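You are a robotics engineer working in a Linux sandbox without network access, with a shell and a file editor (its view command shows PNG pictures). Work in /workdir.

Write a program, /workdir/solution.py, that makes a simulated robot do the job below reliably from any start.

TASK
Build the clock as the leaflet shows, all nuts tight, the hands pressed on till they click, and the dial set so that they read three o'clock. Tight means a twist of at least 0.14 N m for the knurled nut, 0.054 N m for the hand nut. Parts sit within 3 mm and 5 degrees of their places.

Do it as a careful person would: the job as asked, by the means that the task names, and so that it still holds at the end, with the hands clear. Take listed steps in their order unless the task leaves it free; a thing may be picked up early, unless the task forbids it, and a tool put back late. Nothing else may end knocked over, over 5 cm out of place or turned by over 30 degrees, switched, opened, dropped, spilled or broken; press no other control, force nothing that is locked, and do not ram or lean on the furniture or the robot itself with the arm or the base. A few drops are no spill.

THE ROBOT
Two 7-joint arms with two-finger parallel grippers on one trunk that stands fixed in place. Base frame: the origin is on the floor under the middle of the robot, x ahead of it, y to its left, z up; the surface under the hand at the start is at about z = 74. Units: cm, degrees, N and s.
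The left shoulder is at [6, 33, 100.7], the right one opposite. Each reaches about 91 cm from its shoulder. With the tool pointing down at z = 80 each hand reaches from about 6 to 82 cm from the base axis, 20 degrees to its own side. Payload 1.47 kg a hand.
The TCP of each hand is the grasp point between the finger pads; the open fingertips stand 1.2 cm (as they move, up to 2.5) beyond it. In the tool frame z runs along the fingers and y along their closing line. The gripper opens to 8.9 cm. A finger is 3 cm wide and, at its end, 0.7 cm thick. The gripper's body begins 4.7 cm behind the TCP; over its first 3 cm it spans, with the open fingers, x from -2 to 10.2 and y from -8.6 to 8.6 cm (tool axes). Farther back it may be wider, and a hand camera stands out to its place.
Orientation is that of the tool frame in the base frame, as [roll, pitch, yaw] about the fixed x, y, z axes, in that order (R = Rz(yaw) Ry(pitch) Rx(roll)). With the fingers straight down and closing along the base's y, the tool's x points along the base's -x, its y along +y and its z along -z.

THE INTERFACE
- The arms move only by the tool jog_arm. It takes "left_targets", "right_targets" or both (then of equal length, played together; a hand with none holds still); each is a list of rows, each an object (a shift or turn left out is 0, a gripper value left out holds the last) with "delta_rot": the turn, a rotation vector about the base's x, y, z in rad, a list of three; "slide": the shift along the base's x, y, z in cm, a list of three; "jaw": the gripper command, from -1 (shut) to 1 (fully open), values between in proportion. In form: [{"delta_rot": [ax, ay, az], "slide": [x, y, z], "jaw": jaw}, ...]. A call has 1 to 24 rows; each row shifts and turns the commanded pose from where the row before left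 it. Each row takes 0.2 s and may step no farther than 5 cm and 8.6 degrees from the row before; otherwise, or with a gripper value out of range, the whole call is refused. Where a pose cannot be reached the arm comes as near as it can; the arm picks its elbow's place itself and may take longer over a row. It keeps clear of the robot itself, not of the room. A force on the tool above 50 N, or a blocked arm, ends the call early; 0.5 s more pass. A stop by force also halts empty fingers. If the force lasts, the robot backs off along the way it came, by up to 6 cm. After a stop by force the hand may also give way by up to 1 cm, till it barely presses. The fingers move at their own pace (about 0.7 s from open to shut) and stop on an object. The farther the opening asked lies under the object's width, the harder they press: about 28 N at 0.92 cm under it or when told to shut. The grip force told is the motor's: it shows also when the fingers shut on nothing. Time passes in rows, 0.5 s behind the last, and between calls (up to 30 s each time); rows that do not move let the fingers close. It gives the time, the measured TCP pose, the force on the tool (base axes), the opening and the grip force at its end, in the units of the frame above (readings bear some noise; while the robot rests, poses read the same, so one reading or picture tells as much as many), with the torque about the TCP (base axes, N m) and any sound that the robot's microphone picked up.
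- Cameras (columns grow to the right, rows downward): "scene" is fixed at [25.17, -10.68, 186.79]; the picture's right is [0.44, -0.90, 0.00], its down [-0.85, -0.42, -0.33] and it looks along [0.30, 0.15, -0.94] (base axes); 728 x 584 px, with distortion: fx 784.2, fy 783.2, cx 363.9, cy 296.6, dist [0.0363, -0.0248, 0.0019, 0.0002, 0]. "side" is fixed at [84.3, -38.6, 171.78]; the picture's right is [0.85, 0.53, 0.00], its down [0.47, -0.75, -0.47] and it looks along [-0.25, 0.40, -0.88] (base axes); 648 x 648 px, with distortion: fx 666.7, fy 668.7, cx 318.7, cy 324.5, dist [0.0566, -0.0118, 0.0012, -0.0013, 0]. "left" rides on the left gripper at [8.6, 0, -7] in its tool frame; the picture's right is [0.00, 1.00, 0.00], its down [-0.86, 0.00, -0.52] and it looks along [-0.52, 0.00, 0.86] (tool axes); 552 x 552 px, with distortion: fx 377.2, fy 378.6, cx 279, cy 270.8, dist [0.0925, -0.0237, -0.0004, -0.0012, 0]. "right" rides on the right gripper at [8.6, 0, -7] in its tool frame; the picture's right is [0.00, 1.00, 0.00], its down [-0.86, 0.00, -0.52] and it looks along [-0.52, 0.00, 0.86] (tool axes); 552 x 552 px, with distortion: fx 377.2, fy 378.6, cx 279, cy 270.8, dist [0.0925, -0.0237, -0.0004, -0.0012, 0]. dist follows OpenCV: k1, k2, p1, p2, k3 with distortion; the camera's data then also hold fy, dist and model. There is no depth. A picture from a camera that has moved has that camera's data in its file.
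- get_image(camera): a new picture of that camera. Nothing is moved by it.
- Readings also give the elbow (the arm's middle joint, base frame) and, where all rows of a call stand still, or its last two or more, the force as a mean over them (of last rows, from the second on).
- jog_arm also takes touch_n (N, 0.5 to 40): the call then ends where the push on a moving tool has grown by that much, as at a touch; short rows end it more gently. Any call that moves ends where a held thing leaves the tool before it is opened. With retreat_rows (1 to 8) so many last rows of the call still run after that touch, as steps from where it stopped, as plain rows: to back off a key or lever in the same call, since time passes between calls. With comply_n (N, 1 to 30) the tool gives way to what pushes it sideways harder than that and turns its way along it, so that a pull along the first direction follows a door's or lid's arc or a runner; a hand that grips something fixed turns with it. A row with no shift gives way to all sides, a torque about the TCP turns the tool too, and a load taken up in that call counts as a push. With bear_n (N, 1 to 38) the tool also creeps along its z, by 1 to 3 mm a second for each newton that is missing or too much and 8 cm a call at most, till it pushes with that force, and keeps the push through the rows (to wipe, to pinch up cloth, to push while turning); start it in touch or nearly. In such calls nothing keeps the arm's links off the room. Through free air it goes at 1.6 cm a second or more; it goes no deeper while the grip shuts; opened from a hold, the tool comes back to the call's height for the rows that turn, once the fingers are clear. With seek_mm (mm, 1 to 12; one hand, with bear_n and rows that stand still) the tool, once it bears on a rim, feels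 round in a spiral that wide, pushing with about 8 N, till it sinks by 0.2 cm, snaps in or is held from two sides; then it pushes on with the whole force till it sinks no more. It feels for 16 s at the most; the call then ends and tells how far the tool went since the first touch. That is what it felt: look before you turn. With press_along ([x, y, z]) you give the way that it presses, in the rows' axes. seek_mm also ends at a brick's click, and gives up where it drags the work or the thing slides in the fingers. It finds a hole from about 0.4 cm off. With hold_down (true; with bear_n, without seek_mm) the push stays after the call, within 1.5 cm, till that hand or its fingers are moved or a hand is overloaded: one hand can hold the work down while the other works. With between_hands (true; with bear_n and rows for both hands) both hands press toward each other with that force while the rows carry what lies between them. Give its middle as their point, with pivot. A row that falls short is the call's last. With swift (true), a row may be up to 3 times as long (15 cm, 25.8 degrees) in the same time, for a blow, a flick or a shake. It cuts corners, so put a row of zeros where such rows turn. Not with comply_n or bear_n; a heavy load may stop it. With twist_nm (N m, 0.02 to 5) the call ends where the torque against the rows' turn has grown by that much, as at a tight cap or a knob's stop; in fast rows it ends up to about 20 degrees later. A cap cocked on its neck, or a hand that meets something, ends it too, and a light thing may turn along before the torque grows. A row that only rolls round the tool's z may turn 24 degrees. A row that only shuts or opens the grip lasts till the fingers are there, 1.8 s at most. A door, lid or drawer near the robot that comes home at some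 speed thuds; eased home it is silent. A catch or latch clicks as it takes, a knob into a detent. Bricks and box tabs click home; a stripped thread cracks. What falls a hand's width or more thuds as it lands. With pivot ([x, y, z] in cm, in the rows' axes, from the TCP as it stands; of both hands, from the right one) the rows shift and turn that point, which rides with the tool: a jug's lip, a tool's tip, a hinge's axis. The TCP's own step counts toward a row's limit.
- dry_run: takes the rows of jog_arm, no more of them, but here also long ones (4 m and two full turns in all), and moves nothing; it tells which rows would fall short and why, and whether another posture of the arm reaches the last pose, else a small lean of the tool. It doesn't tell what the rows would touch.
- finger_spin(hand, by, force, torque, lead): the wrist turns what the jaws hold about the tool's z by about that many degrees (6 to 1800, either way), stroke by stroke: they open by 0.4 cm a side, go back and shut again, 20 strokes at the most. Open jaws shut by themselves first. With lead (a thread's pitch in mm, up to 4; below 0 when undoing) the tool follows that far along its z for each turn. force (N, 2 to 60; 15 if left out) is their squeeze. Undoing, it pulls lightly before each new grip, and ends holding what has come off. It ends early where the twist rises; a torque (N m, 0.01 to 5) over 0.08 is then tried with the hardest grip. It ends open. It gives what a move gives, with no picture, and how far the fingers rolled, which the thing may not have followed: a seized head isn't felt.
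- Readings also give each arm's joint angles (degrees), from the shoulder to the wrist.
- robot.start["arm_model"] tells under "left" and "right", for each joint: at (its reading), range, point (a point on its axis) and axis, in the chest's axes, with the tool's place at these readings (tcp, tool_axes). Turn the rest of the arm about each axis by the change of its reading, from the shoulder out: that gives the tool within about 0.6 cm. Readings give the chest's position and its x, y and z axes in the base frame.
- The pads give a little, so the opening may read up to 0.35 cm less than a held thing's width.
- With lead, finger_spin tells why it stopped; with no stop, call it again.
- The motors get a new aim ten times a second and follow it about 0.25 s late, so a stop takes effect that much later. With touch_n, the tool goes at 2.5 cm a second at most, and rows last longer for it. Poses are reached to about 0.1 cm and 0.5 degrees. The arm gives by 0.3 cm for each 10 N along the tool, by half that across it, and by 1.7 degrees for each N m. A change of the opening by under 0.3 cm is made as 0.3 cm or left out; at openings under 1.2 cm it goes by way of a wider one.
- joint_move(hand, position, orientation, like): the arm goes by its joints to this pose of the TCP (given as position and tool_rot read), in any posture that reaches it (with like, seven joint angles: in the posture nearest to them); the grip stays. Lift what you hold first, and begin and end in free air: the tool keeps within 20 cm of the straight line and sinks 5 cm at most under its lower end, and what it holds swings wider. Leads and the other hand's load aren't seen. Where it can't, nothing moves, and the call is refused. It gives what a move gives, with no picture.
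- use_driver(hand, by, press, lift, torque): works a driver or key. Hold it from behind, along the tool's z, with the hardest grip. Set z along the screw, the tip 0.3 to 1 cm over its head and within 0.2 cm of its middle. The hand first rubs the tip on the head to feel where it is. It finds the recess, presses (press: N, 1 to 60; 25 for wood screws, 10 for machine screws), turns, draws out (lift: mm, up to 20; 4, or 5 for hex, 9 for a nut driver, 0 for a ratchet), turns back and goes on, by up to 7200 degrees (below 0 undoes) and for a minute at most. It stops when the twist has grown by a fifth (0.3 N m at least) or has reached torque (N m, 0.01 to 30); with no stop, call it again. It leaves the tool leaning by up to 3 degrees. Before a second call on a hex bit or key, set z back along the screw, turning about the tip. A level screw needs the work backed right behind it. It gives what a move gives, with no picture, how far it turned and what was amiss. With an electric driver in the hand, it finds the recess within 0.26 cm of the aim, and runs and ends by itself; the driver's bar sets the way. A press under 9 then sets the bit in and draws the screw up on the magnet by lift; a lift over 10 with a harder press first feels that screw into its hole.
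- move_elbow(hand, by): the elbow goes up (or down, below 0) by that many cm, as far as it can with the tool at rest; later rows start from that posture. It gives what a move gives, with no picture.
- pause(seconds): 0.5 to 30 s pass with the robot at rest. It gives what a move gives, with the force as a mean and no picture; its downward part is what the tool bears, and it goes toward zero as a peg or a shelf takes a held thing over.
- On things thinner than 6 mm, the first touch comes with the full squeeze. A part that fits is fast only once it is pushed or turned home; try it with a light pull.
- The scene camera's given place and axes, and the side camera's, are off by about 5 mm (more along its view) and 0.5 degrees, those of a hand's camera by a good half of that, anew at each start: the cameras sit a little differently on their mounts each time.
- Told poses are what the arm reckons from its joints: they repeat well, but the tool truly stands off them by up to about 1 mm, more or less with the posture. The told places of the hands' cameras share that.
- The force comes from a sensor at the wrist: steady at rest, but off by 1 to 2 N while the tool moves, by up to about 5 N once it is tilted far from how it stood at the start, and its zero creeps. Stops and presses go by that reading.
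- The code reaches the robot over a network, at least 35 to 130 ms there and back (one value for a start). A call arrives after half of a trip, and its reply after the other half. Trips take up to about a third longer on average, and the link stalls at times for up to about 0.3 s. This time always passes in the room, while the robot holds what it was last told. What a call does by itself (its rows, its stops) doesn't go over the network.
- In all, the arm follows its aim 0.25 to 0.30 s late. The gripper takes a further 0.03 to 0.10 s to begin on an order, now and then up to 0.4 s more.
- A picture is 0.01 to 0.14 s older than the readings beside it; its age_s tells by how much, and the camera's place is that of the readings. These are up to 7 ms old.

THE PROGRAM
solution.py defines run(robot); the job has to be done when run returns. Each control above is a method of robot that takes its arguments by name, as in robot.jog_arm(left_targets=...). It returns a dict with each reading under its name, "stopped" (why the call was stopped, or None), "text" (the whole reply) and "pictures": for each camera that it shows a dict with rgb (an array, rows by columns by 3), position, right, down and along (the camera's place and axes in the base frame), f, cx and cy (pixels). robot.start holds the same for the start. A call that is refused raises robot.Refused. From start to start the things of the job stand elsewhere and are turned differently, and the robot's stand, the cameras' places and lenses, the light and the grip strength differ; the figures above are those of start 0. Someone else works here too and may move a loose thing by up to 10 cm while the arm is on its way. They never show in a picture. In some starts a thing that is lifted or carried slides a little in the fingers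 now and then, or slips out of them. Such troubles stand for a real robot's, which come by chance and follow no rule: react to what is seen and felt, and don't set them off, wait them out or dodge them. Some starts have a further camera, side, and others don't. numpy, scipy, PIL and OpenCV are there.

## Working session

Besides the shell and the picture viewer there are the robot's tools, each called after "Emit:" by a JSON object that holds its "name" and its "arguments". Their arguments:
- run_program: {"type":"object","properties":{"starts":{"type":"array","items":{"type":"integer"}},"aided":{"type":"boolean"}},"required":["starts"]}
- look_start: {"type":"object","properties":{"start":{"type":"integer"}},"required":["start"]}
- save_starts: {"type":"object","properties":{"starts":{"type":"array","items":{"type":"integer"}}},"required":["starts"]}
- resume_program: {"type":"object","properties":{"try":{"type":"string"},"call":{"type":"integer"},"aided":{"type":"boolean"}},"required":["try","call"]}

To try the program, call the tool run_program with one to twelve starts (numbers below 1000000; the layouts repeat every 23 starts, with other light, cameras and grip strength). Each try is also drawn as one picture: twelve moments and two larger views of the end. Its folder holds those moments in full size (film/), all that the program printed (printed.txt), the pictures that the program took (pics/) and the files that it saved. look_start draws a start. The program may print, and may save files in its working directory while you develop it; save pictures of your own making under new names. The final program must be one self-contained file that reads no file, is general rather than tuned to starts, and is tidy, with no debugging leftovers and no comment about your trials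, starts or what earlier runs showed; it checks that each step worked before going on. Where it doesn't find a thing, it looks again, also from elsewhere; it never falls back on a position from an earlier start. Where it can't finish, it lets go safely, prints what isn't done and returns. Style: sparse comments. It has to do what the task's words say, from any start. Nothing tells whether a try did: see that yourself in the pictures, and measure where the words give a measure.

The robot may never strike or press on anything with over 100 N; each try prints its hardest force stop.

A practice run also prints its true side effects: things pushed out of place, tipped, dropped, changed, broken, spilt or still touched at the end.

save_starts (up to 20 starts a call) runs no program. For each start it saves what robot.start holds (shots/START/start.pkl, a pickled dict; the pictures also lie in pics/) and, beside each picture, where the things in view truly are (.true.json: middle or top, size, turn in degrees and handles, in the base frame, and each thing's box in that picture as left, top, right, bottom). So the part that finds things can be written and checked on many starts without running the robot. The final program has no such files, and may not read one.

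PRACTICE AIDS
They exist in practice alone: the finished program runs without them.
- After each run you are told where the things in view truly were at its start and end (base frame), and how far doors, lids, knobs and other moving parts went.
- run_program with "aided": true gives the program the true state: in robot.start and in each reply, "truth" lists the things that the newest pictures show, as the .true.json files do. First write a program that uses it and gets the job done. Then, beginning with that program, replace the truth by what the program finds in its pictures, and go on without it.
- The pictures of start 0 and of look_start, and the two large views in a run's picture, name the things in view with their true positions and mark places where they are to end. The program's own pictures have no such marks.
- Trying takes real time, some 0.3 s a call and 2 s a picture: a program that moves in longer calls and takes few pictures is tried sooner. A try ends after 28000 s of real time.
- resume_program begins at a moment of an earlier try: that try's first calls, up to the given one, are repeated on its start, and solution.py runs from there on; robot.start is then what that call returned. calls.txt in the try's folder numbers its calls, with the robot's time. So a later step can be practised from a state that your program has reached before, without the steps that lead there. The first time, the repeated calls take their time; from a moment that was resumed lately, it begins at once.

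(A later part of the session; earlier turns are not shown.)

Emit:
{"name": "run_program", "arguments": {"starts": [71,86,87,88,89,90,91], "aided": true}}

```text
start 71: the program ran to its end; ended at 662 s after 424 calls; force stops 0; side effects: none; picture: runs/024_start71/film.png
truly, at the start (base frame, cm): clock plinth middle [57.6, 3.5, 79.7], turned -90.0 degrees; spring barrel middle [68.9, 21.3, 76.1], turned -95.0 degrees; centre wheel middle [70.4, 43.7, 76.1], turned 28.0 degrees; copper wheel middle [42.9, -6.9, 76.1], turned -16.0 degrees; escape wheel middle [73.0, 36.4, 76.1], turned -153.0 degrees; clock anchor middle [66.9, 34.7, 76.1], turned -113.0 degrees; front plate middle [42.7, -38.4, 75.6], turned 116.0 degrees; chapter ring middle [68.4, -28.2, 75.5], turned -120.0 degrees; clock bell middle [39.2, 8.8, 74.9], turned -12.0 degrees; knurled nut middle [69.7, -5.3, 74.6], turned -21.0 degrees; knurled nut middle [42.5, 3.2, 74.6], turned 161.0 degrees; hour hand middle [45.9, 10.0, 74.5], turned -75.0 degrees; minute hand middle [39.7, 42.6, 74.5], turned 8.0 degrees; hand nut middle [65.1, -12.8, 74.5], turned -142.0 degrees; knurled nut middle [34.2, -10.5, 74.6], turned 5.0 degrees; plate rest middle [47.5, -28.1, 74.7], turned -104.0 degrees
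truly, at the end (base frame, cm): clock plinth middle [57.2, 3.2, 79.7], turned -92.0 degrees; spring barrel middle [55.9, 6.8, 78.6], turned -148.0 degrees; centre wheel middle [55.7, 3.2, 78.6], turned 86.0 degrees; copper wheel middle [53.7, 1.1, 78.6], turned 32.0 degrees; escape wheel middle [54.6, -1.4, 78.6], turned -65.0 degrees; clock anchor middle [57.1, -1.5, 78.6], turned -91.0 degrees; front plate middle [55.8, 3.3, 81.6], turned 88.0 degrees; chapter ring middle [55.7, 3.3, 82.1], turned -92.0 degrees; clock bell middle [62.1, 11.9, 79.5], turned -134.0 degrees; knurled nut middle [55.4, -4.5, 82.4], turned -16.0 degrees; knurled nut middle [56.0, 11.0, 82.4], turned 129.0 degrees; hour hand middle [55.7, 1.7, 83.0], turned -92.0 degrees; minute hand middle [58.1, 3.2, 84.0], turned -92.0 degrees; hand nut middle [55.7, 3.3, 85.6], turned -173.0 degrees; knurled nut middle [62.0, 11.8, 81.6], turned -89.0 degrees; plate rest middle [47.6, -28.1, 74.7], turned -104.0 degrees
truly, parts that move: casket lid turns from 0 (shut) to 100 (open) degrees: -0 at the start, -0 to -0 on the way, -0 at the end
[424 662s] the clock is built
calls 424 pics 96 sim 662s cpu 25s mem 324MB

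start 86: the program ran to its end; ended at 1178 s after 757 calls; force stops 0; side effects: none; picture: runs/024_start86/film.png
truly, at the start (base frame, cm): clock plinth middle [61.4, -8.5, 79.7], turned -64.0 degrees; spring barrel middle [81.8, 23.4, 76.1], turned 94.0 degrees; centre wheel middle [34.0, 14.5, 76.1], turned -24.0 degrees; copper wheel middle [69.6, 13.2, 76.1], turned -86.0 degrees; escape wheel middle [41.5, 2.0, 76.1], turned 26.0 degrees; clock anchor middle [79.4, 37.1, 76.1], turned -145.0 degrees; front plate middle [45.7, -36.9, 76.1], turned -98.0 degrees; chapter ring middle [64.8, -30.8, 75.5], turned -95.0 degrees; clock bell middle [60.4, 20.4, 75.9], turned 45.0 degrees; knurled nut middle [72.7, 21.2, 74.6], turned 149.0 degrees; knurled nut middle [56.4, -46.1, 74.6], turned 63.0 degrees; hour hand middle [42.4, 13.2, 74.5], turned 73.0 degrees; minute hand middle [47.0, 40.6, 74.5], turned 36.0 degrees; hand nut middle [42.0, -14.7, 74.5], turned 163.0 degrees; knurled nut middle [72.8, -45.4, 74.6], turned 84.0 degrees; plate rest middle [45.3, -33.0, 74.7], turned -79.0 degrees
truly, at the end (base frame, cm): clock plinth middle [61.0, -8.7, 79.7], turned -65.0 degrees; spring barrel middle [58.2, -6.1, 78.6], turned 47.0 degrees; centre wheel middle [59.6, -9.3, 78.6], turned -5.0 degrees; copper wheel middle [58.8, -12.1, 78.6], turned -123.0 degrees; escape wheel middle [60.8, -13.9, 78.6], turned -49.0 degrees; clock anchor middle [63.0, -12.9, 78.6], turned -64.0 degrees; front plate middle [59.7, -9.3, 81.6], turned -65.0 degrees; chapter ring middle [59.6, -9.3, 82.1], turned -65.0 degrees; clock bell middle [61.3, 1.1, 79.5], turned -10.0 degrees; knurled nut middle [56.3, -2.3, 82.4], turned 99.0 degrees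; knurled nut middle [61.3, 1.2, 81.6], turned 90.0 degrees; hour hand middle [60.3, -10.7, 83.0], turned -65.0 degrees; minute hand middle [61.8, -8.3, 84.0], turned -64.0 degrees; hand nut middle [59.6, -9.3, 85.6], turned -176.0 degrees; knurled nut middle [63.0, -16.4, 82.4], turned -168.0 degrees; plate rest middle [45.3, -33.0, 74.7], turned -79.0 degrees
truly, parts that move: casket lid turns from 0 (shut) to 100 (open) degrees: -0 at the start, -0 to -0 on the way, -0 at the end
[63 96s] setback: the centre wheel slipped out of the fingers
[470 780s] setback: the hand nut slipped out of the fingers
[506 831s] setback: the hand nut cannot be grasped where it lies
[539 879s] setback: the hand nut cannot be grasped where it lies
[572 926s] setback: the hand nut cannot be grasped where it lies
[605 975s] setback: the hand nut cannot be grasped where it lies
[632 1008s] setback: the hand nut cannot be grasped where it lies
[658 1039s] setback: the hand nut cannot be grasped where it lies
[684 1073s] setback: the hand nut cannot be grasped where it lies
[710 1109s] setback: the hand nut cannot be grasped where it lies
[757 1178s] the clock is built
calls 757 pics 236 sim 1178s cpu 121s mem 325MB

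start 87: the program ran to its end; ended at 818 s after 497 calls; force stops 0; side effects: none; picture: runs/024_start87/film.png
truly, at the start (base frame, cm): clock plinth middle [37.1, -4.1, 79.7], turned -55.0 degrees; spring barrel middle [69.6, 19.8, 76.1], turned 137.0 degrees; centre wheel middle [78.0, 31.3, 76.1], turned -133.0 degrees; copper wheel middle [68.4, 32.0, 76.1], turned -149.0 degrees; escape wheel middle [60.0, -2.4, 76.1], turned 8.0 degrees; clock anchor middle [41.9, 27.7, 76.1], turned 174.0 degrees; front plate middle [42.2, -31.8, 76.0], turned -34.0 degrees; chapter ring middle [65.0, -30.7, 75.5], turned -94.0 degrees; clock bell middle [52.2, 32.1, 76.0], turned 26.0 degrees; knurled nut middle [71.2, -7.2, 74.6], turned 50.0 degrees; knurled nut middle [78.6, -22.0, 74.6], turned 164.0 degrees; hour hand middle [62.9, 40.0, 74.5], turned 71.0 degrees; minute hand middle [41.9, 34.7, 74.5], turned 48.0 degrees; hand nut middle [70.0, -17.6, 74.5], turned -112.0 degrees; wheel board middle [55.1, 24.5, 75.2], turned -90.0 degrees; plate rest middle [49.4, -28.3, 74.7], turned -88.0 degrees
truly, at the end (base frame, cm): clock plinth middle [36.9, -4.3, 79.7], turned -53.0 degrees; spring barrel middle [33.6, -2.3, 78.6], turned 123.0 degrees; centre wheel middle [35.7, -5.2, 78.6], turned -67.0 degrees; copper wheel middle [35.4, -8.1, 78.6], turned 150.0 degrees; escape wheel middle [37.7, -9.5, 78.6], turned 135.0 degrees; clock anchor middle [39.7, -8.0, 78.6], turned -54.0 degrees; front plate middle [35.7, -5.2, 81.6], turned -54.0 degrees; chapter ring middle [35.7, -5.1, 82.1], turned -54.0 degrees; clock bell middle [35.3, 5.5, 79.5], turned -107.0 degrees; knurled nut middle [40.3, -11.4, 82.4], turned 107.0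 degrees; knurled nut middle [31.0, 1.1, 82.4], turned -161.0 degrees; hour hand middle [36.6, -6.4, 83.0], turned -53.0 degrees; minute hand middle [37.6, -3.7, 84.0], turned -53.0 degrees; hand nut middle [35.7, -5.2, 85.6], turned -83.0 degrees; knurled nut middle [35.2, 5.5, 81.6], turned -17.0 degrees; plate rest middle [49.4, -28.3, 74.7], turned -88.0 degrees
truly, parts that move: casket lid turns from 0 (shut) to 100 (open) degrees: -0 at the start, -0 to -0 on the way, -0 at the end
[102 178s] setback: the escape wheel cannot be grasped where it lies
[311 531s] setback: the knurled nut cannot be grasped where it lies
[497 818s] the clock is built
calls 497 pics 123 sim 818s cpu 84s mem 293MB

start 88: the program ran to its end; ended at 693 s after 437 calls; force stops 0; side effects: none; picture: runs/024_start88/film.png
truly, at the start (base frame, cm): clock plinth middle [55.2, 8.8, 79.7], turned -87.0 degrees; spring barrel middle [38.3, 40.1, 76.1], turned 108.0 degrees; centre wheel middle [70.0, 24.4, 76.1], turned 59.0 degrees; copper wheel middle [72.9, 40.7, 76.1], turned 37.0 degrees; escape wheel middle [71.4, 7.7, 76.1], turned -31.0 degrees; clock anchor middle [77.8, 49.1, 76.1], turned -150.0 degrees; front plate middle [79.5, -26.4, 75.6], turned 84.0 degrees; chapter ring middle [71.0, -22.4, 75.5], turned -81.0 degrees; clock bell middle [71.5, 15.2, 74.9], turned -12.0 degrees; knurled nut middle [70.3, 30.8, 74.6], turned 178.0 degrees; knurled nut middle [42.4, 5.6, 74.6], turned -25.0 degrees; hour hand middle [69.1, 51.7, 74.5], turned -3.0 degrees; minute hand middle [52.4, 58.6, 74.5], turned 0.0 degrees; hand nut middle [42.8, -0.8, 74.5], turned -142.0 degrees; knurled nut middle [61.8, -8.0, 74.6], turned -67.0 degrees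; wheel board middle [56.1, 36.0, 75.2], turned -90.0 degrees
truly, at the end (base frame, cm): clock plinth middle [55.2, 8.8, 79.7], turned -87.0 degrees; spring barrel middle [53.5, 12.3, 78.6], turned 112.0 degrees; centre wheel middle [53.7, 8.7, 78.6], turned -18.0 degrees; copper wheel middle [51.9, 6.4, 78.6], turned 115.0 degrees; escape wheel middle [53.1, 4.0, 78.6], turned -45.0 degrees; clock anchor middle [55.6, 4.2, 78.6], turned -86.0 degrees; front plate middle [53.8, 8.8, 81.6], turned 93.0 degrees; chapter ring middle [53.8, 8.7, 82.1], turned -87.0 degrees; clock bell middle [59.3, 17.9, 79.5], turned -99.0 degrees; knurled nut middle [53.3, 16.5, 82.4], turned 62.0 degrees; knurled nut middle [54.2, 1.0, 82.4], turned -18.0 degrees; hour hand middle [53.8, 7.2, 83.0], turned -87.0 degrees; minute hand middle [56.1, 8.9, 84.0], turned -87.0 degrees; hand nut middle [53.7, 8.7, 85.6], turned -122.0 degrees; knurled nut middle [59.2, 17.9, 81.6], turned -150.0 degrees; wheel board middle [56.1, 36.0, 75.2], turned -90.0 degrees
truly, parts that move: casket lid turns from 0 (shut) to 100 (open) degrees: -0 at the start, -0 to -0 on the way, -0 at the end
[437 693s] the clock is built
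calls 437 pics 98 sim 693s cpu 26s mem 317MB

start 89: the program ran to its end; ended at 701 s after 426 calls; force stops 0; side effects: none; picture: runs/024_start89/film.png
truly, at the start (base frame, cm): clock plinth middle [40.8, -4.1, 79.7], turned -95.0 degrees; spring barrel middle [69.3, 35.0, 76.1], turned 87.0 degrees; centre wheel middle [47.4, 24.7, 77.1], turned -133.0 degrees; copper wheel middle [55.8, -9.2, 76.1], turned -15.0 degrees; escape wheel middle [59.9, -1.7, 76.1], turned -112.0 degrees; clock anchor middle [68.2, 7.0, 76.1], turned 75.0 degrees; front plate middle [55.1, -49.8, 74.8], turned -18.0 degrees; chapter ring middle [63.2, -20.6, 75.5], turned -96.0 degrees; clock bell middle [85.8, 31.7, 74.9], turned 71.0 degrees; knurled nut middle [68.3, 13.5, 74.6], turned -45.0 degrees; knurled nut middle [49.9, -38.7, 74.6], turned 63.0 degrees; hour hand middle [54.6, 8.0, 74.5], turned 30.0 degrees; minute hand middle [65.9, 24.8, 74.5], turned 15.0 degrees; hand nut middle [54.7, -38.1, 74.5], turned -5.0 degrees; knurled nut middle [37.2, -19.7, 74.6], turned 112.0 degrees; plate rest middle [50.1, -28.5, 74.7], turned -90.0 degrees
truly, at the end (base frame, cm): clock plinth middle [40.7, -3.9, 79.7], turned -94.0 degrees; spring barrel middle [39.5, -0.3, 78.6], turned -6.0 degrees; centre wheel middle [39.2, -3.8, 78.6], turned -58.0 degrees; copper wheel middle [37.0, -5.8, 78.6], turned 21.0 degrees; escape wheel middle [37.9, -8.5, 78.6], turned -54.0 degrees; clock anchor middle [40.4, -8.6, 78.6], turned -94.0 degrees; front plate middle [39.2, -3.8, 81.6], turned 86.0 degrees; chapter ring middle [39.2, -3.8, 82.1], turned -94.0 degrees; clock bell middle [45.8, 4.6, 79.5], turned 37.0 degrees; knurled nut middle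 [39.8, 4.0, 82.4], turned -119.0 degrees; knurled nut middle [45.8, 4.5, 81.6], turned 11.0 degrees; hour hand middle [39.1, -5.4, 83.0], turned -94.0 degrees; minute hand middle [41.6, -4.1, 84.0], turned -96.0 degrees; hand nut middle [39.2, -3.8, 85.6], turned 19.0 degrees; knurled nut middle [38.6, -11.6, 82.4], turned -91.0 degrees; wheel board middle [52.9, 30.0, 75.2], turned -80.0 degrees
truly, parts that move: casket lid turns from 0 (shut) to 100 (open) degrees: -0 at the start, -0 to -0 on the way, -0 at the end
[426 701s] the clock is built
calls 426 pics 96 sim 701s cpu 26s mem 293MB

start 90: the program ran to its end; ended at 1253 s after 793 calls; force stops 0; side effects: none; picture: runs/024_start90/film.png
truly, at the start (base frame, cm): clock plinth middle [54.1, -8.9, 79.7], turned 13.0 degrees; spring barrel middle [84.7, 9.5, 76.1], turned -88.0 degrees; centre wheel middle [80.4, 2.4, 76.1], turned -178.0 degrees; copper wheel middle [72.9, -15.7, 76.1], turned -44.0 degrees; escape wheel middle [69.5, 24.5, 77.1], turned -15.0 degrees; clock anchor middle [51.1, 8.3, 76.1], turned -65.0 degrees; front plate middle [47.3, -52.1, 75.8], turned -94.0 degrees; chapter ring middle [63.8, -35.3, 75.5], turned -102.0 degrees; clock bell middle [60.5, 26.7, 75.6], turned 97.0 degrees; knurled nut middle [34.1, -4.5, 74.6], turned 144.0 degrees; knurled nut middle [73.8, -53.6, 74.6], turned -64.0 degrees; hour hand middle [42.5, 13.3, 74.5], turned -22.0 degrees; minute hand middle [80.8, 32.6, 74.5], turned -68.0 degrees; hand nut middle [50.9, -21.6, 74.5], turned -25.0 degrees; plate rest middle [50.5, -38.4, 74.7], turned -97.0 degrees; ring rest middle [63.8, -35.3, 74.7], turned -88.0 degrees
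truly, at the end (base frame, cm): clock plinth middle [54.0, -8.9, 79.7], turned 13.0 degrees; spring barrel middle [51.0, -11.1, 78.6], turned 80.0 degrees; centre wheel middle [54.3, -10.4, 78.6], turned 167.0 degrees; copper wheel middle [56.9, -11.8, 78.6], turned -60.0 degrees; escape wheel middle [59.2, -10.2, 78.6], turned -132.0 degrees; clock anchor middle [58.6, -7.8, 78.6], turned 11.0 degrees; front plate middle [54.4, -10.3, 81.6], turned 13.0 degrees; chapter ring middle [54.4, -10.3, 82.1], turned 14.0 degrees; clock bell middle [44.4, -6.4, 79.5], turned 118.0 degrees; knurled nut middle [44.4, -6.5, 81.6], turned 161.0 degrees; knurled nut middle [61.9, -8.6, 82.4], turned 128.0 degrees; hour hand middle [55.9, -10.0, 83.0], turned 14.0 degrees; minute hand middle [53.7, -8.0, 84.0], turned 15.0 degrees; hand nut middle [54.3, -10.4, 85.6], turned -25.0 degrees; knurled nut middle [46.7, -12.1, 82.4], turned -133.0 degrees; plate rest middle [50.5, -38.4, 74.7], turned -97.0 degrees
truly, parts that move: casket lid turns from 0 (shut) to 100 (open) degrees: -0 at the start, -0 to -0 on the way, -0 at the end
[75 124s] setback: the centre wheel is not where it was seen
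[242 403s] setback: the knurled nut slipped out of the fingers
[413 674s] setback: the chapter ring is not in its place
[458 738s] setback: the fingers missed the chapter ring
[520 834s] setback: the fingers missed the chapter ring
[564 897s] setback: the fingers missed the chapter ring
[602 953s] setback: the fingers missed the chapter ring
[640 1011s] setback: the fingers missed the chapter ring
[793 1253s] the clock is built
calls 793 pics 231 sim 1253s cpu 113s mem 317MB

start 91: the program ran to its end; ended at 582 s after 362 calls; force stops 6, the hardest at 84 N; side effects: none; picture: runs/024_start91/film.png
truly, at the start (base frame, cm): clock plinth middle [58.6, 4.7, 79.7], turned -82.0 degrees; spring barrel middle [72.1, 33.2, 76.1], turned -160.0 degrees; centre wheel middle [60.8, 23.5, 77.1], turned -106.0 degrees; copper wheel middle [31.3, 14.2, 76.1], turned 124.0 degrees; escape wheel middle [70.0, 21.8, 76.1], turned -165.0 degrees; clock anchor middle [43.0, 13.2, 76.1], turned 96.0 degrees; front plate middle [51.5, -23.4, 76.0], turned -32.0 degrees; chapter ring middle [67.2, -23.9, 75.5], turned -86.0 degrees; clock bell middle [67.2, 51.5, 74.9], turned -124.0 degrees; knurled nut middle [41.1, 4.3, 74.6], turned 30.0 degrees; knurled nut middle [41.8, -2.7, 74.6], turned 145.0 degrees; hour hand middle [40.1, 43.8, 74.5], turned 172.0 degrees; minute hand middle [54.2, 48.9, 74.5], turned -146.0 degrees; hand nut middle [73.7, 6.5, 74.5], turned -102.0 degrees; knurled nut middle [56.0, -38.1, 74.6], turned 153.0 degrees; plate rest middle [53.9, -26.7, 74.7], turned -72.0 degrees
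truly, at the end (base frame, cm): clock plinth middle [34.2, -1.5, 79.7], turned -17.0 degrees; spring barrel middle [30.4, -1.9, 78.6], turned -154.0 degrees; centre wheel middle [33.8, -2.9, 78.6], turned -122.0 degrees; copper wheel middle [35.3, -5.5, 78.6], turned -143.0 degrees; escape wheel middle [38.0, -5.2, 78.6], turned -129.0 degrees; clock anchor middle [38.7, -2.8, 78.6], turned -17.0 degrees; front plate middle [33.7, -2.9, 81.6], turned -17.0 degrees; chapter ring middle [67.2, -23.9, 75.5], turned -86.0 degrees; clock bell middle [67.2, 51.5, 74.9], turned -124.0 degrees; knurled nut middle [41.3, -5.2, 82.4], turned 120.0 degrees; knurled nut middle [26.3, -0.7, 82.4], turned 120.0 degrees; hour hand middle [40.1, 43.8, 74.5], turned 172.0 degrees; minute hand middle [54.2, 48.9, 74.5], turned -146.0 degrees; hand nut middle [73.7, 6.5, 74.5], turned -102.0 degrees; knurled nut middle [56.0, -38.1, 74.6], turned 153.0 degrees; wheel board middle [56.1, 31.0, 75.2], turned -90.0 degrees
truly, parts that move: casket lid turns from 0 (shut) to 100 (open) degrees: -0 at the start, -0 to -0 on the way, -0 at the end
[248 443s] setback: the plinth is not where it was
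[249 445s] setback: the left arm did not get through: stopped in row 9 (left hand): the force on the tool passed its limit at 84 N (the readings are from after the stop); the commanded pose is now the measured one
[250 447s] setback: the left arm did not get through: stopped in row 4 (left hand): the force on the tool passed its limit at 73 N (the readings are from after the stop); the commanded pose is now the measured one
[251 448s] setback: the left arm did not get through: stopped in row 4 (left hand): the force on the tool passed its limit at 68 N (the readings are from after the stop); the commanded pose is now the measured one
[252 450s] setback: the left arm did not get through: stopped in row 4 (left hand): the force on the tool passed its limit at 76 N (the readings are from after the stop); the commanded pose is now the measured one
[253 451s] setback: the left arm did not get through: stopped in row 4 (left hand): the force on the tool passed its limit at 75 N (the readings are from after the stop); the commanded pose is now the measured one
[254 453s] setback: the left arm did not get through: stopped in row 4 (left hand): the force on the tool passed its limit at 68 N (the readings are from after the stop); the commanded pose is now the measured one
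[257 458s] setback: the knurled nut slipped out of the fingers
[284 486s] setback: the right arm cannot reach a pose
[310 518s] setback: the right arm cannot reach a pose
[336 549s] setback: the right arm cannot reach a pose
[362 582s] setback: the right arm cannot reach a pose
[362 582s] not done: knurled nut, bell, knurled nut, chapter ring, hour hand, minute hand, hand nut
calls 362 pics 108 sim 582s cpu 47s mem 323MB
```

```bash
cd /workdir/dev; cat tr.sh; ./tr.sh 024_start91 225 258 230
```

```text
#!/bin/bash
# tr.sh run from to : trace lines between two call numbers
awk -v a=$2 -v b=$3 '/^   \.[0-9]+ /{n=substr($1,2)+0} n>=a&&n<=b' /workdir/runs/$1/trace.txt | grep -v '^   s0\|^$\| pic ' | sed "s/ J\[[^]]*\]//; s/'//g; s/\[ */[/g; s/ *\]/]/g; s/  */ /g; s/([0-9.]*s)//" | cut -c1-${4:-150}
 .225 378s jog_a l9 {touch_n: 7} p[41.82 -2.62 76.75] F[-0.1 0.1 0.1] w3.73 
 .226 379s jog_a l1 p[41.81 -2.63 76.76] F[-0.1 0.6 1.2] w2.21 
gauge: s0.76 inhand [0.03 0. 2.72] lean 0.0 knurled nut at [41.84 -2.7 74.05] y0 t0 | err [0.04 -0. 0.05] y0.0 true tilt 1 foot 74.0
 .228 381s jog_a l6 p[41.75 -2.71 79.67] F[0.1 0.1 -0.4] w2.21 
 .229 384s jog_a l13 p[56.06 12.04 89.29] F[0.1 -0.2 -0.3] w2.21 
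 .230 385s jog_a l2 p[56.05 12.02 89.32] F[0. -0.2 -0.3] w2.21 
recheck: slid 0.00 knurled nut at [56.06 11.95 86.62] y-35 t0 | err [-0.04 -0.05 0.02] y0.0 true tilt 1 foot 86.6
track_plinth: s0.46 plinth at [58.11 4.31 73.99] y-85 t0 | err [0.01 0.01 0.04] y-0.1 true tilt 0 foot 74.0
 .232 387s jog_a l2 p[55.86 12.01 89.4] F[-0.3 -0.2 -0.4] w2.21 
 .233 389s jog_a l6 {touch_n: 6} p[55.85 12.04 86.] F[0. 0.2 -0.2] w2.21 
recheck: slid 0.00 knurled nut at [55.87 11.94 83.28] y-35 t0 | err [-0.03 -0.06 -0.02] y0.0 true tilt 1 foot 83.2
track_plinth: s0.42 plinth at [58.11 4.27 73.99] y-85 t0 | err [0.01 -0.03 0.04] y0.1 true tilt 0 foot 74.0
 .235 390s jog_a l4 p[55.89 12.01 85.32] F[0.2 0. -0.3] w2.21 
 .236 393s jog_a l8 {comply_n: 2, bear_n: 4} p[55.9 12.01 84.54] F[-2.5 1.4 4.2] w2.21 
 .237 394s jog_a l3 {comply_n: 2, bear_n: 4} p[55.89 12.02 84.54] F[-0.7 0.3 3.1] w2.21 
 .238 411s jog_a l3 {seek_mm: 3, bear_n: 4} p[55.66 12.02 84.49] F[8.1 5.2 2.4] w2.15 
 {the left tool went since the first touch: [-0.24, 0.01, -0.05]}
 .239 412s jog_a l3 {comply_n: 2, bear_n: 4} p[55.67 12.02 84.48] F[-1.1 3.4 6.9] w2.15 
 .240 416s jog_a l16 {comply_n: 2, pivot: [-0.0, -0.0, -2.7], bear_n: 4} p[55.68 12.02 84.47] F[1.7 1.1 3.3] w2.15 
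 .241 417s jog_a l3 {comply_n: 2, bear_n: 4} p[55.67 12.02 84.46] F[2.6 0.6 3.2] w2.15 
 .242 434s jog_a l3 {seek_mm: 3, bear_n: 4} p[55.64 12.05 84.39] F[-0.8 0.1 6.7] w2.15 
 {the left tool went since the first touch: [-0.03, 0.02, -0.06]}
 .243 435s jog_a l3 {comply_n: 2, bear_n: 4} p[55.64 12.05 84.39] F[0.8 -0.5 3.2] w2.15 
 .244 438s jog_a l16 {comply_n: 2, pivot: [-0.0, -0.1, -2.7], bear_n: 4} p[55.63 12.05 84.39] F[0.4 -0.2 5.] w2.15 
 .245 440s jog_a l3 {comply_n: 2, bear_n: 4} p[55.63 12.05 84.39] F[1.5 -0.9 3.1] w2.15 
lower: False dz -0.09 off [-0.34 0.09]
 .246 441s jog_a l5 {comply_n: 2} p[55.32 11.98 85.27] F[1.4 -3. -13.3] w2.11 
 .247 443s jog_a l3 p[55.56 12.07 90.23] F[0.2 -0.6 -13.3] w2.15 
recheck: slid 0.23 knurled nut at [55.56 11.99 87.3] y-34 t1 | err [-0.03 -0.01 -0.2] y0.0 true tilt 19 foot 87.1
## setback: the plinth is not where it was
 .249 445s jog_a l15 p[43.74 10.37 83.77] F[-0.7 3.7 -9.1] w2.11 STOP stopped in row 9 (left hand): the force on the tool passed its limit at 84 N (the readings are from after the stop); the commanded pose is now the measured one 
## setback: the left arm did not get through: stopped in row 9 (left hand): the force on the tool passed its limit at 84 N (the readings are from after the stop); the commanded pose is now the measured one
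 .250 447s jog_a l9 p[42.31 7.39 83.78] F[-1. 4.2 -8.2] w2.11 STOP stopped in row 4 (left hand): the force on the tool passed its limit at 73 N (the readings are from after the stop); the commanded pose is now the measured one 
## setback: the left arm did not get through: stopped in row 4 (left hand): the force on the tool passed its limit at 73 N (the readings are from after the stop); the commanded pose is now the measured one
 .251 448s jog_a l8 p[40.83 4.72 83.78] F[-3.7 3.5 -5.5] w2.11 STOP stopped in row 4 (left hand): the force on the tool passed its limit at 68 N (the readings are from after the stop); the commanded pose is now the measured one 
## setback: the left arm did not get through: stopped in row 4 (left hand): the force on the tool passed its limit at 68 N (the readings are from after the stop); the commanded pose is now the measured one
 .252 450s jog_a l7 p[39.11 1.87 83.77] F[-3.4 5.6 -6.1] w2.11 STOP stopped in row 4 (left hand): the force on the tool passed its limit at 76 N (the readings are from after the stop); the commanded pose is now the measured one 
## setback: the left arm did not get through: stopped in row 4 (left hand): the force on the tool passed its limit at 76 N (the readings are from after the stop); the commanded pose is now the measured one
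 .253 451s jog_a l5 p[36.76 -0.8 83.76] F[-6.1 0.8 -6.9] w2.11 STOP stopped in row 4 (left hand): the force on the tool passed its limit at 75 N (the readings are from after the stop); the commanded pose is now the measured one 
## setback: the left arm did not get through: stopped in row 4 (left hand): the force on the tool passed its limit at 75 N (the readings are from after the stop); the commanded pose is now the measured one
 .254 453s jog_a l4 p[35.41 -2.35 83.74] F[-6.9 1.5 -6.7] w2.11 STOP stopped in row 4 (left hand): the force on the tool passed its limit at 68 N (the readings are from after the stop); the commanded pose is now the measured one 
## setback: the left arm did not get through: stopped in row 4 (left hand): the force on the tool passed its limit at 68 N (the readings are from after the stop); the commanded pose is now the measured one
 .255 454s jog_a l3 p[34.58 -3.13 83.76] F[11.2 7.3 17.9] w2.11 
 .256 456s jog_a l9 p[33.38 -2.83 95.12] F[0.8 0.6 -15.4] w2.31 
 .257 458s joint l0 p[33.16 -3.45 97.98] F[0.1 0.2 -0.6] w0.00 STOP stopped (left hand): the held thing left the tool; the commanded pose is now the measured one HEARD thud
## setback: the knurled nut slipped out of the fingers
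 .258 460s joint l0 p[38.19 43.02 99.55] F[0.3 0. -0.4] w0.00 
```

View /workdir/runs/024_start91/film.png

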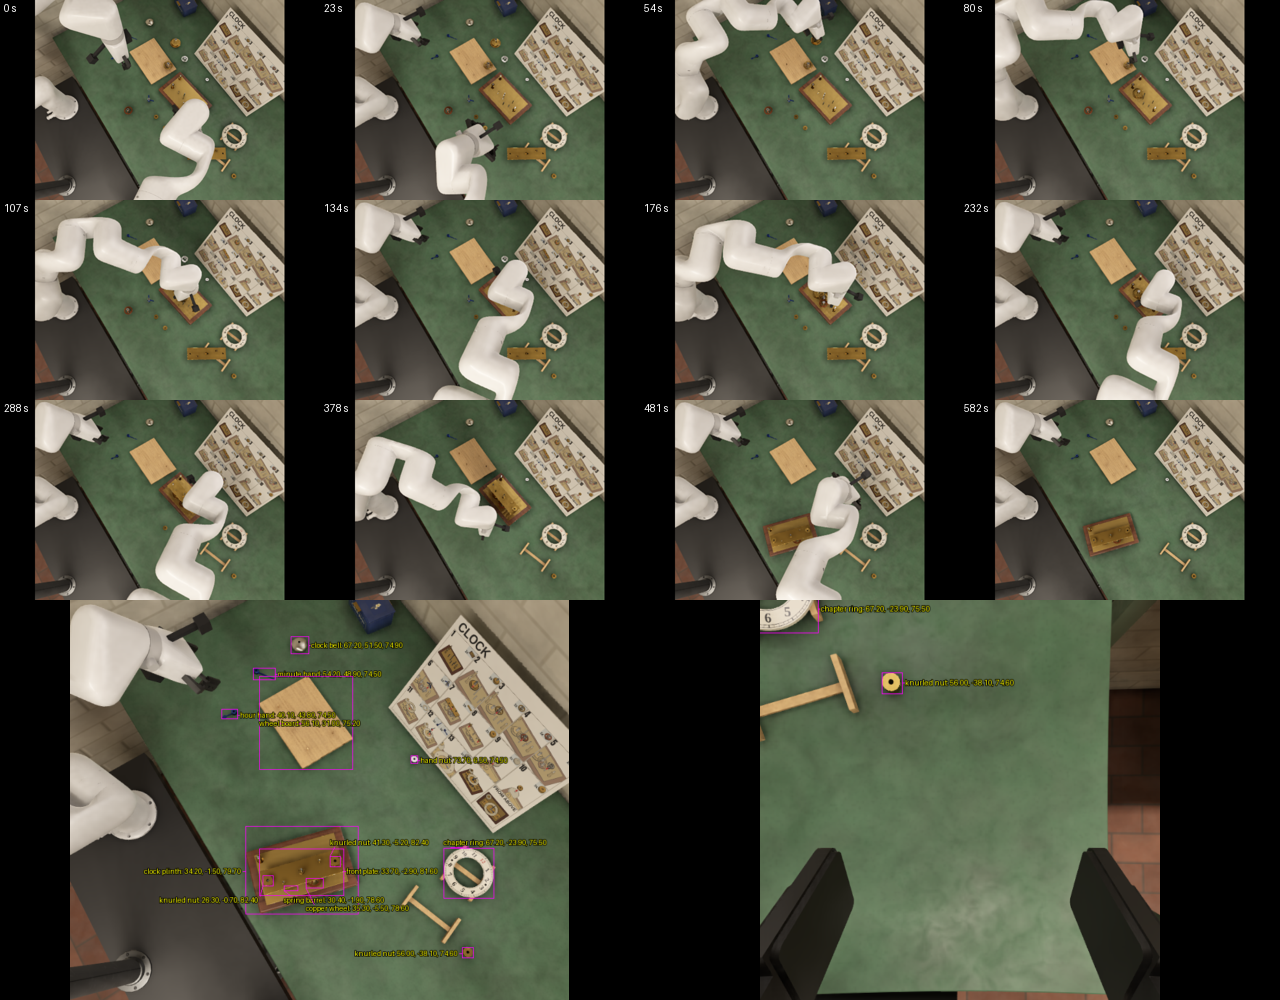

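```bash
cd /workdir/dev; ./tr.sh 024_start86 462 470 170; grep -E "^(plan_pick|search_clock|feel_for|track\()|   s0.*hand nut" /workdir/runs/024_start86/trace.txt | tail -32 | sed 's/  */ /g' | cut -c1-150; ./tr.sh 024_start86 711 757 170 | tail -28
```

```text
 .462 748s jog_a l3 {comply_n: 2, bear_n: 4} p[59.83 -9.14 87.75] F[-0.2 -0.4 3.] w1.68 
 .463 752s jog_a l16 {comply_n: 2, pivot: [0.0, -0.0, -2.7], bear_n: 4} p[59.83 -9.14 87.74] F[-0.7 0.8 4.3] w1.68 
 .464 754s jog_a l3 {comply_n: 2, bear_n: 4} p[59.83 -9.14 87.74] F[0.1 0.4 3.1] w1.68 
 .465 770s jog_a l3 {seek_mm: 3, bear_n: 4} p[59.79 -9.13 87.72] F[4.8 -3.5 -1.8] w1.68 
 {the left tool went since the first touch: [-0.02, 0.0, -0.01]}
 .466 772s jog_a l3 {comply_n: 2, bear_n: 4} p[59.79 -9.13 87.72] F[-1.1 1.3 5.7] w1.68 
 .467 775s jog_a l16 {comply_n: 2, pivot: [0.0, -0.0, -2.7], bear_n: 4} p[59.8 -9.14 87.71] F[-1.6 0.9 4.3] w1.63 
 .468 777s jog_a l3 {comply_n: 2, bear_n: 4} p[59.8 -9.14 87.71] F[-0.7 0.5 3.5] w1.63 
lower: False dz -0.11 off [-0.05 0.09]
 .469 778s jog_a l5 {comply_n: 2} p[59.89 -9.05 88.37] F[0.6 0.8 -19.3] w1.63 
 .470 780s jog_a l2 p[60.02 -9.3 90.51] F[0.1 0.3 -0.6] w0.00 STOP stopped in row 2 (left hand): the held thing left the tool; the commanded pose is now the measured one 
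## setback: the hand nut slipped out of the fingers
track(0.1s): True s0.70 hour hand at [41.76 11.85 74. ] y73 t0 | err [-0.18 0.13 0. ] y-0.3 true tilt 0 foot 74.0
plan_pick(0.1s): cost 1.2 left direct True w1.4 pitch 0 lean 0
track(0.0s): True s0.76 minute hand at [48.37 38.52 74. ] y36 t0 | err [ 0. -0.18 0. ] y-0.1 true tilt 0 foot 74.0
track(0.1s): True s0.74 minute hand at [48.36 38.55 74. ] y36 t0 | err [-0.01 -0.15 0. ] y-0.1 true tilt 0 foot 74.0
plan_pick(0.4s): cost 0.6 left direct True w1.6 pitch 0 lean 0
track(0.0s): True s0.90 hand nut at [ 42.03 -14.72 74. ] y0 t0 | err [ 0.03 -0.02 0.04] y0.0 true tilt 0 foot 74.0
track(0.0s): True s0.91 hand nut at [ 42.01 -14.71 74. ] y0 t0 | err [ 0.01 -0.01 0.04] y0.0 true tilt 0 foot 74.0
 s0.47 hand nut at [75.84 2.08 74.85] y178 t90 | err [ 16.78 11.35 -10.75] y0.0 true tilt 0 foot 85.0
search_clock(2.3s): s0.34 hand nut at [ 69.82 -12.33 75.45] y-156 t72 | err [10.68 -2.81 -9.98] y0.0 true tilt 0 foot 85.0
plan_pick(0.1s): None
plan_pick(0.2s): None
 s0.39 hand nut at [ 75.38 -26.32 74.82] y-180 t76 | err [ 16.3 -17.02 -10.64] y0.0 true tilt 0 foot 85.0
search_clock(2.3s): s0.35 hand nut at [61.18 1.27 81.04] y0 t0 | err [ 1.58 10.57 -4.02] y0.0 true tilt 0 foot 85.0
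plan_pick(0.1s): None
plan_pick(0.4s): None
 s0.41 hand nut at [ 75.46 -23.14 74.85] y180 t90 | err [ 16.4 -13.84 -10.75] y0.0 true tilt 0 foot 85.0
search_clock(2.2s): s0.35 hand nut at [ 68.88 -10.49 75.89] y-150 t77 | err [ 9.75 -0.95 -9.59] y0.0 true tilt 0 foot 85.0
plan_pick(0.1s): None
plan_pick(0.2s): None
 s0.32 hand nut at [76.95 1.31 74.85] y-4 t90 | err [ 16.81 10.65 -10.75] y0.0 true tilt 0 foot 85.0
search_clock(2.2s): None
plan_pick(0.1s): None
 s0.47 hand nut at [75.75 -0.65 74.82] y174 t75 | err [ 16.67 8.63 -10.64] y0.0 true tilt 0 foot 85.0
plan_pick(0.1s): None
 s0.30 hand nut at [ 76.53 -23.53 74.85] y0 t90 | err [ 16.39 -14.23 -10.75] y0.0 true tilt 0 foot 85.0
plan_pick(0.1s): None
 s0.31 hand nut at [ 75.46 -26.36 74.85] y-180 t90 | err [ 16.4 -17.06 -10.75] y0.0 true tilt 0 foot 85.0
plan_pick(0.1s): None
 s0.31 hand nut at [63.8 15.54 74.85] y-178 t90 | err [ 4.74 24.86 -10.75] y0.0 true tilt 0 foot 85.0
plan_pick(0.1s): None
search_clock(2.2s): None
feel_for(0.2s): True
 .734 1139s joint r0 p[67.28 -46.94 99.49] F[-0.5 0.2 -0.2] w8.88 
 .736 1141s joint r0 p[38.2 -46.93 99.52] F[-0.6 0.6 0.] w8.88 
survey: 
 .737 1153s joint r0 p[56.39 -0.3 95.5] F[-0.4 0.4 -0.2] w8.88 
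track_plinth: s0.61 plinth at [60.88 -8.58 73.94] y-65 t0 | err [-0.12 0.12 -0.01] y0.4 true tilt 0 foot 74.0
 .739 1154s joint r0 p[51.74 -11.4 95.52] F[-0.4 0.3 -0.3] w8.88 
track_plinth: s0.52 plinth at [60.88 -8.59 73.94] y-65 t0 | err [-0.12 0.11 -0.01] y0.5 true tilt 0 foot 74.0
 .741 1156s joint r0 p[63.35 -14.72 95.64] F[-0.6 0.3 0.2] w8.88 
track_plinth: s0.60 plinth at [60.9 -8.67 73.9] y-65 t0 | err [-0.1 0.03 -0.05] y0.3 true tilt 0 foot 74.0
search_clock: None
 .743 1159s joint r0 p[59.52 -9.35 97.01] F[0. 0.5 -0.3] w8.88 
 .744 1162s jog_a r6 p[59.52 -9.29 89.3] F[-0.2 0.5 -0.3] w4.49 
track_plinth: s0.50 plinth at [60.87 -8.53 73.91] y-65 t0 | err [-0.13 0.17 -0.04] y0.5 true tilt 0 foot 74.0
 .746 1163s jog_a r2 p[59.52 -9.31 89.41] F[-0.1 0.5 -0.2] w2.59 
 .747 1164s jog_a r2 p[59.58 -9.32 91.23] F[-0.3 0.5 -0.2] w2.59 
 .748 1167s jog_a r9 {touch_n: 7} p[59.58 -9.33 87.75] F[0. 0.6 -0.2] w2.59 
 .749 1168s jog_a r1 p[59.56 -9.28 87.76] F[-0.7 1.9 0.1] w1.68 
feel_for: True
 .750 1169s jog_a r1 p[59.56 -9.28 87.76] F[-0.2 0.4 -0.2] w2.59 
 .751 1170s jog_a r5 p[59.61 -9.27 89.73] F[-0.1 0.5 -0.3] w2.59 
 .752 1171s jog_a r2 p[59.52 -9.29 91.71] F[-0.1 0.5 -0.1] w4.49 
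inspect: s0.57 dz 0.22 yaw 0.0 hand nut at [59.35 -9.28 84.68] y-65 t0 | err [-0.25 0.02 -0.38] y0.0 true tilt 0 foot 85.0
## fitted the hand nut
 .754 1172s jog_a r1 p[59.52 -9.29 91.71] F[0. 0.5 -0.1] w5.47 
 .755 1174s jog_a r6 p[59.54 -9.31 94.78] F[-0.1 0.6 -0.2] w5.47 
 .756 1176s jog_a r4 p[59.6 -9.32 97.05] F[-0.4 0.5 -0.1] w5.47 
 .757 1178s joint r0 p[38.18 -47. 99.54] F[-0.4 0.4 -0.1] w5.47 
## the clock is built
```

```bash
cd /workdir/dev; ./tr.sh 024_start90 385 460 170 | grep -v joint
```

```text
track: True s0.79 chapter ring at [63.68 -35.39 75.4] y-102 t0 | err [-0.12 -0.09 0.05] y0.1 true tilt 0 foot 75.4
 .386 630s jog_a r2 p[59.41 -36.69 81.03] F[-0.5 -1.1 -0.1] w4.12 
 .387 632s jog_a r9 {touch_n: 7} p[59.49 -36.74 77.53] F[-0.8 -0.6 -0.2] w4.12 
 .388 634s jog_a r1 p[59.49 -36.73 77.54] F[-0.8 -0.3 0.] w2.59 
gauge: s0.62 inhand [0.03 -4.54 2.06] lean 0.0 chapter ring at [63.75 -35.42 75.47] y-102 t0 | err [-0.05 -0.12 0.02] y0.2 true tilt 0 foot 75.4
 .390 636s jog_a r6 p[59.39 -36.73 80.41] F[-0.4 -1.5 -1.1] w2.59 
 .391 640s jog_a r21 p[57.34 -13.68 89.06] F[-1. -1.3 -0.7] w2.56 
 .392 642s jog_a r2 p[57.36 -13.67 88.72] F[-0.8 -0.8 -0.2] w2.56 
recheck: slid 0.00 chapter ring at [54.27 -10.36 86.65] y12 t0 | err [0.07 0.04 0.] y4.4 true tilt 6 foot 85.9
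track_plinth: s0.45 plinth at [53.88 -8.91 73.95] y13 t0 | err [-0.12 -0.01 0.] y-0.2 true tilt 0 foot 74.0
 .394 643s jog_a r2 p[57.36 -13.68 88.69] F[-0.9 -0.8 -0.3] w2.56 
 .395 645s jog_a r6 {touch_n: 6} p[57.31 -13.68 85.44] F[-0.8 -0.9 -0.3] w2.56 
recheck: slid 0.00 chapter ring at [54.23 -10.41 83.33] y13 t0 | err [0.03 -0.01 -0.02] y3.9 true tilt 6 foot 82.5
track_plinth: s0.44 plinth at [53.86 -8.95 73.94] y13 t0 | err [-0.14 -0.05 -0.01] y-0.3 true tilt 0 foot 74.0
 .397 647s jog_a r4 p[57.37 -13.64 84.78] F[-0.5 -1. -0.8] w2.56 
 .398 649s jog_a r7 {comply_n: 2, bear_n: 3} p[57.36 -13.67 84.45] F[-1. -1.6 4.4] w2.56 
 .399 650s jog_a r5 {comply_n: 2, bear_n: 3} p[57.32 -13.65 84.47] F[-0.1 -0.8 1.6] w2.56 
recheck: slid 0.00 chapter ring at [54.21 -10.38 82.43] y13 t1 | err [0.01 0.02 -0.02] y3.9 true tilt 6 foot 81.7
 .401 656s jog_a r23 {comply_n: 2.5, bear_n: 3} p[57.46 -13.72 84.4] F[0.8 -1.5 1.5] w2.56 
 .402 657s jog_a r5 {comply_n: 2, bear_n: 3} p[57.44 -13.72 84.38] F[-0.4 -2.5 4.2] w2.56 
recheck: slid 0.00 chapter ring at [54.31 -10.45 82.34] y13 t0 | err [0.01 0.04 -0.11] y4.1 true tilt 5 foot 81.8
 .404 661s jog_a r16 {comply_n: 2, pivot: [-3.1, 3.4, -2.0], bear_n: 3} p[57.43 -13.67 84.54] F[-0.3 -1.5 2.8] w2.56 
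 .405 663s jog_a r5 {comply_n: 2, bear_n: 3} p[57.42 -13.67 84.54] F[0.1 -1.3 2.7] w2.56 
recheck: slid 0.00 chapter ring at [54.36 -10.46 82.32] y13 t2 | err [0.05 0.05 -0.13] y4.0 true tilt 7 foot 81.5
 .407 668s jog_a r23 {comply_n: 2.5, bear_n: 3} p[57.57 -13.73 84.52] F[-0.8 -1.5 2.6] w2.56 
 .408 670s jog_a r5 {comply_n: 2, bear_n: 3} p[57.56 -13.72 84.52] F[-0.8 -1.5 2.7] w2.56 
recheck: slid 0.00 chapter ring at [54.47 -10.5 82.28] y13 t2 | err [0.06 0. -0.17] y3.7 true tilt 7 foot 81.5
lower: True dz 0.34 off [0.27 -0.09]
 .410 671s jog_a r1 p[57.51 -13.71 84.44] F[-0.4 -1. -0.3] w3.53 
 .411 673s jog_a r5 p[57.52 -13.7 86.49] F[-0.4 -0.9 0.2] w3.53 
 .412 674s jog_a r3 p[57.5 -13.74 90.14] F[-0.7 -1.1 -0.3] w4.52 
inspect: None
## setback: the chapter ring is not in its place
 .414 675s jog_a r1 p[57.5 -13.74 90.13] F[-0.9 -1.1 -0.1] w5.53 
 .415 677s jog_a r6 p[57.46 -13.62 93.11] F[-1. -0.8 -0.1] w5.53 
 .416 678s jog_a r4 p[57.43 -13.61 97.] F[-0.4 -1. -0.1] w5.53 
 .418 682s jog_a l1 p[38.23 43.05 99.54] F[0.3 -1.1 0.] w8.84 
 .431 697s jog_a r1 p[38.27 -46.95 99.56] F[-1.4 -1.2 -0.5] w8.87 
survey: 
track_plinth: s0.38 plinth at [53.87 -8.96 73.95] y13 t0 | err [-0.13 -0.06 0.] y-0.2 true tilt 0 foot 74.0
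track_plinth: s0.31 plinth at [53.8 -8.94 74.01] y13 t0 | err [-0.2 -0.04 0.06] y-0.4 true tilt 0 foot 74.0
track_plinth: s0.41 plinth at [53.87 -8.94 73.97] y13 t0 | err [-0.13 -0.04 0.02] y-0.3 true tilt 0 foot 74.0
search_clock: s0.82 chapter ring at [54.41 -10.78 82.12] y8 t18 | err [-0.07 -0.02 -0.04] y-0.3 true tilt 18 foot 80.0
=== chapter ring (call 449, 724s, cpu 60)
plan_pick: cost 11.2 right direct True w2.6 pitch 30 lean 17
 .450 726s jog_a r3 p[57.2 -4.09 96.98] F[-1. -0.8 -0.5] w8.87 
 .452 731s jog_a r4 p[48.57 -14.59 94.31] F[-1.4 -0.8 -0.1] w8.87 
track: True s0.84 chapter ring at [54.45 -10.76 82.12] y8 t18 | err [-0.04 -0.01 -0.04] y-0.4 true tilt 18 foot 80.0
 .454 732s jog_a r5 p[50.53 -14.73 88.06] F[-0.9 -0.6 0.] w4.12 
track: True s0.87 chapter ring at [54.44 -10.77 82.14] y8 t18 | err [-0.05 -0.01 -0.02] y-0.5 true tilt 18 foot 80.0
 .456 734s jog_a r2 p[50.79 -14.69 87.26] F[-1.1 -1. -0.4] w4.12 
 .457 736s jog_a r9 {touch_n: 7} p[51.86 -14.85 83.9] F[-1.1 -1.1 -0.2] w4.12 
 .458 738s jog_a r1 p[51.85 -14.85 83.9] F[-1.5 -1.3 -0.4] w2.12 
## setback: the fingers missed the chapter ring
 .459 738s jog_a r1 p[51.86 -14.85 83.91] F[-1.4 -1.2 -0.4] w3.11 
 .460 740s jog_a r6 p[50.91 -14.7 86.78] F[-0.6 -1.3 -0.1] w3.11 
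```

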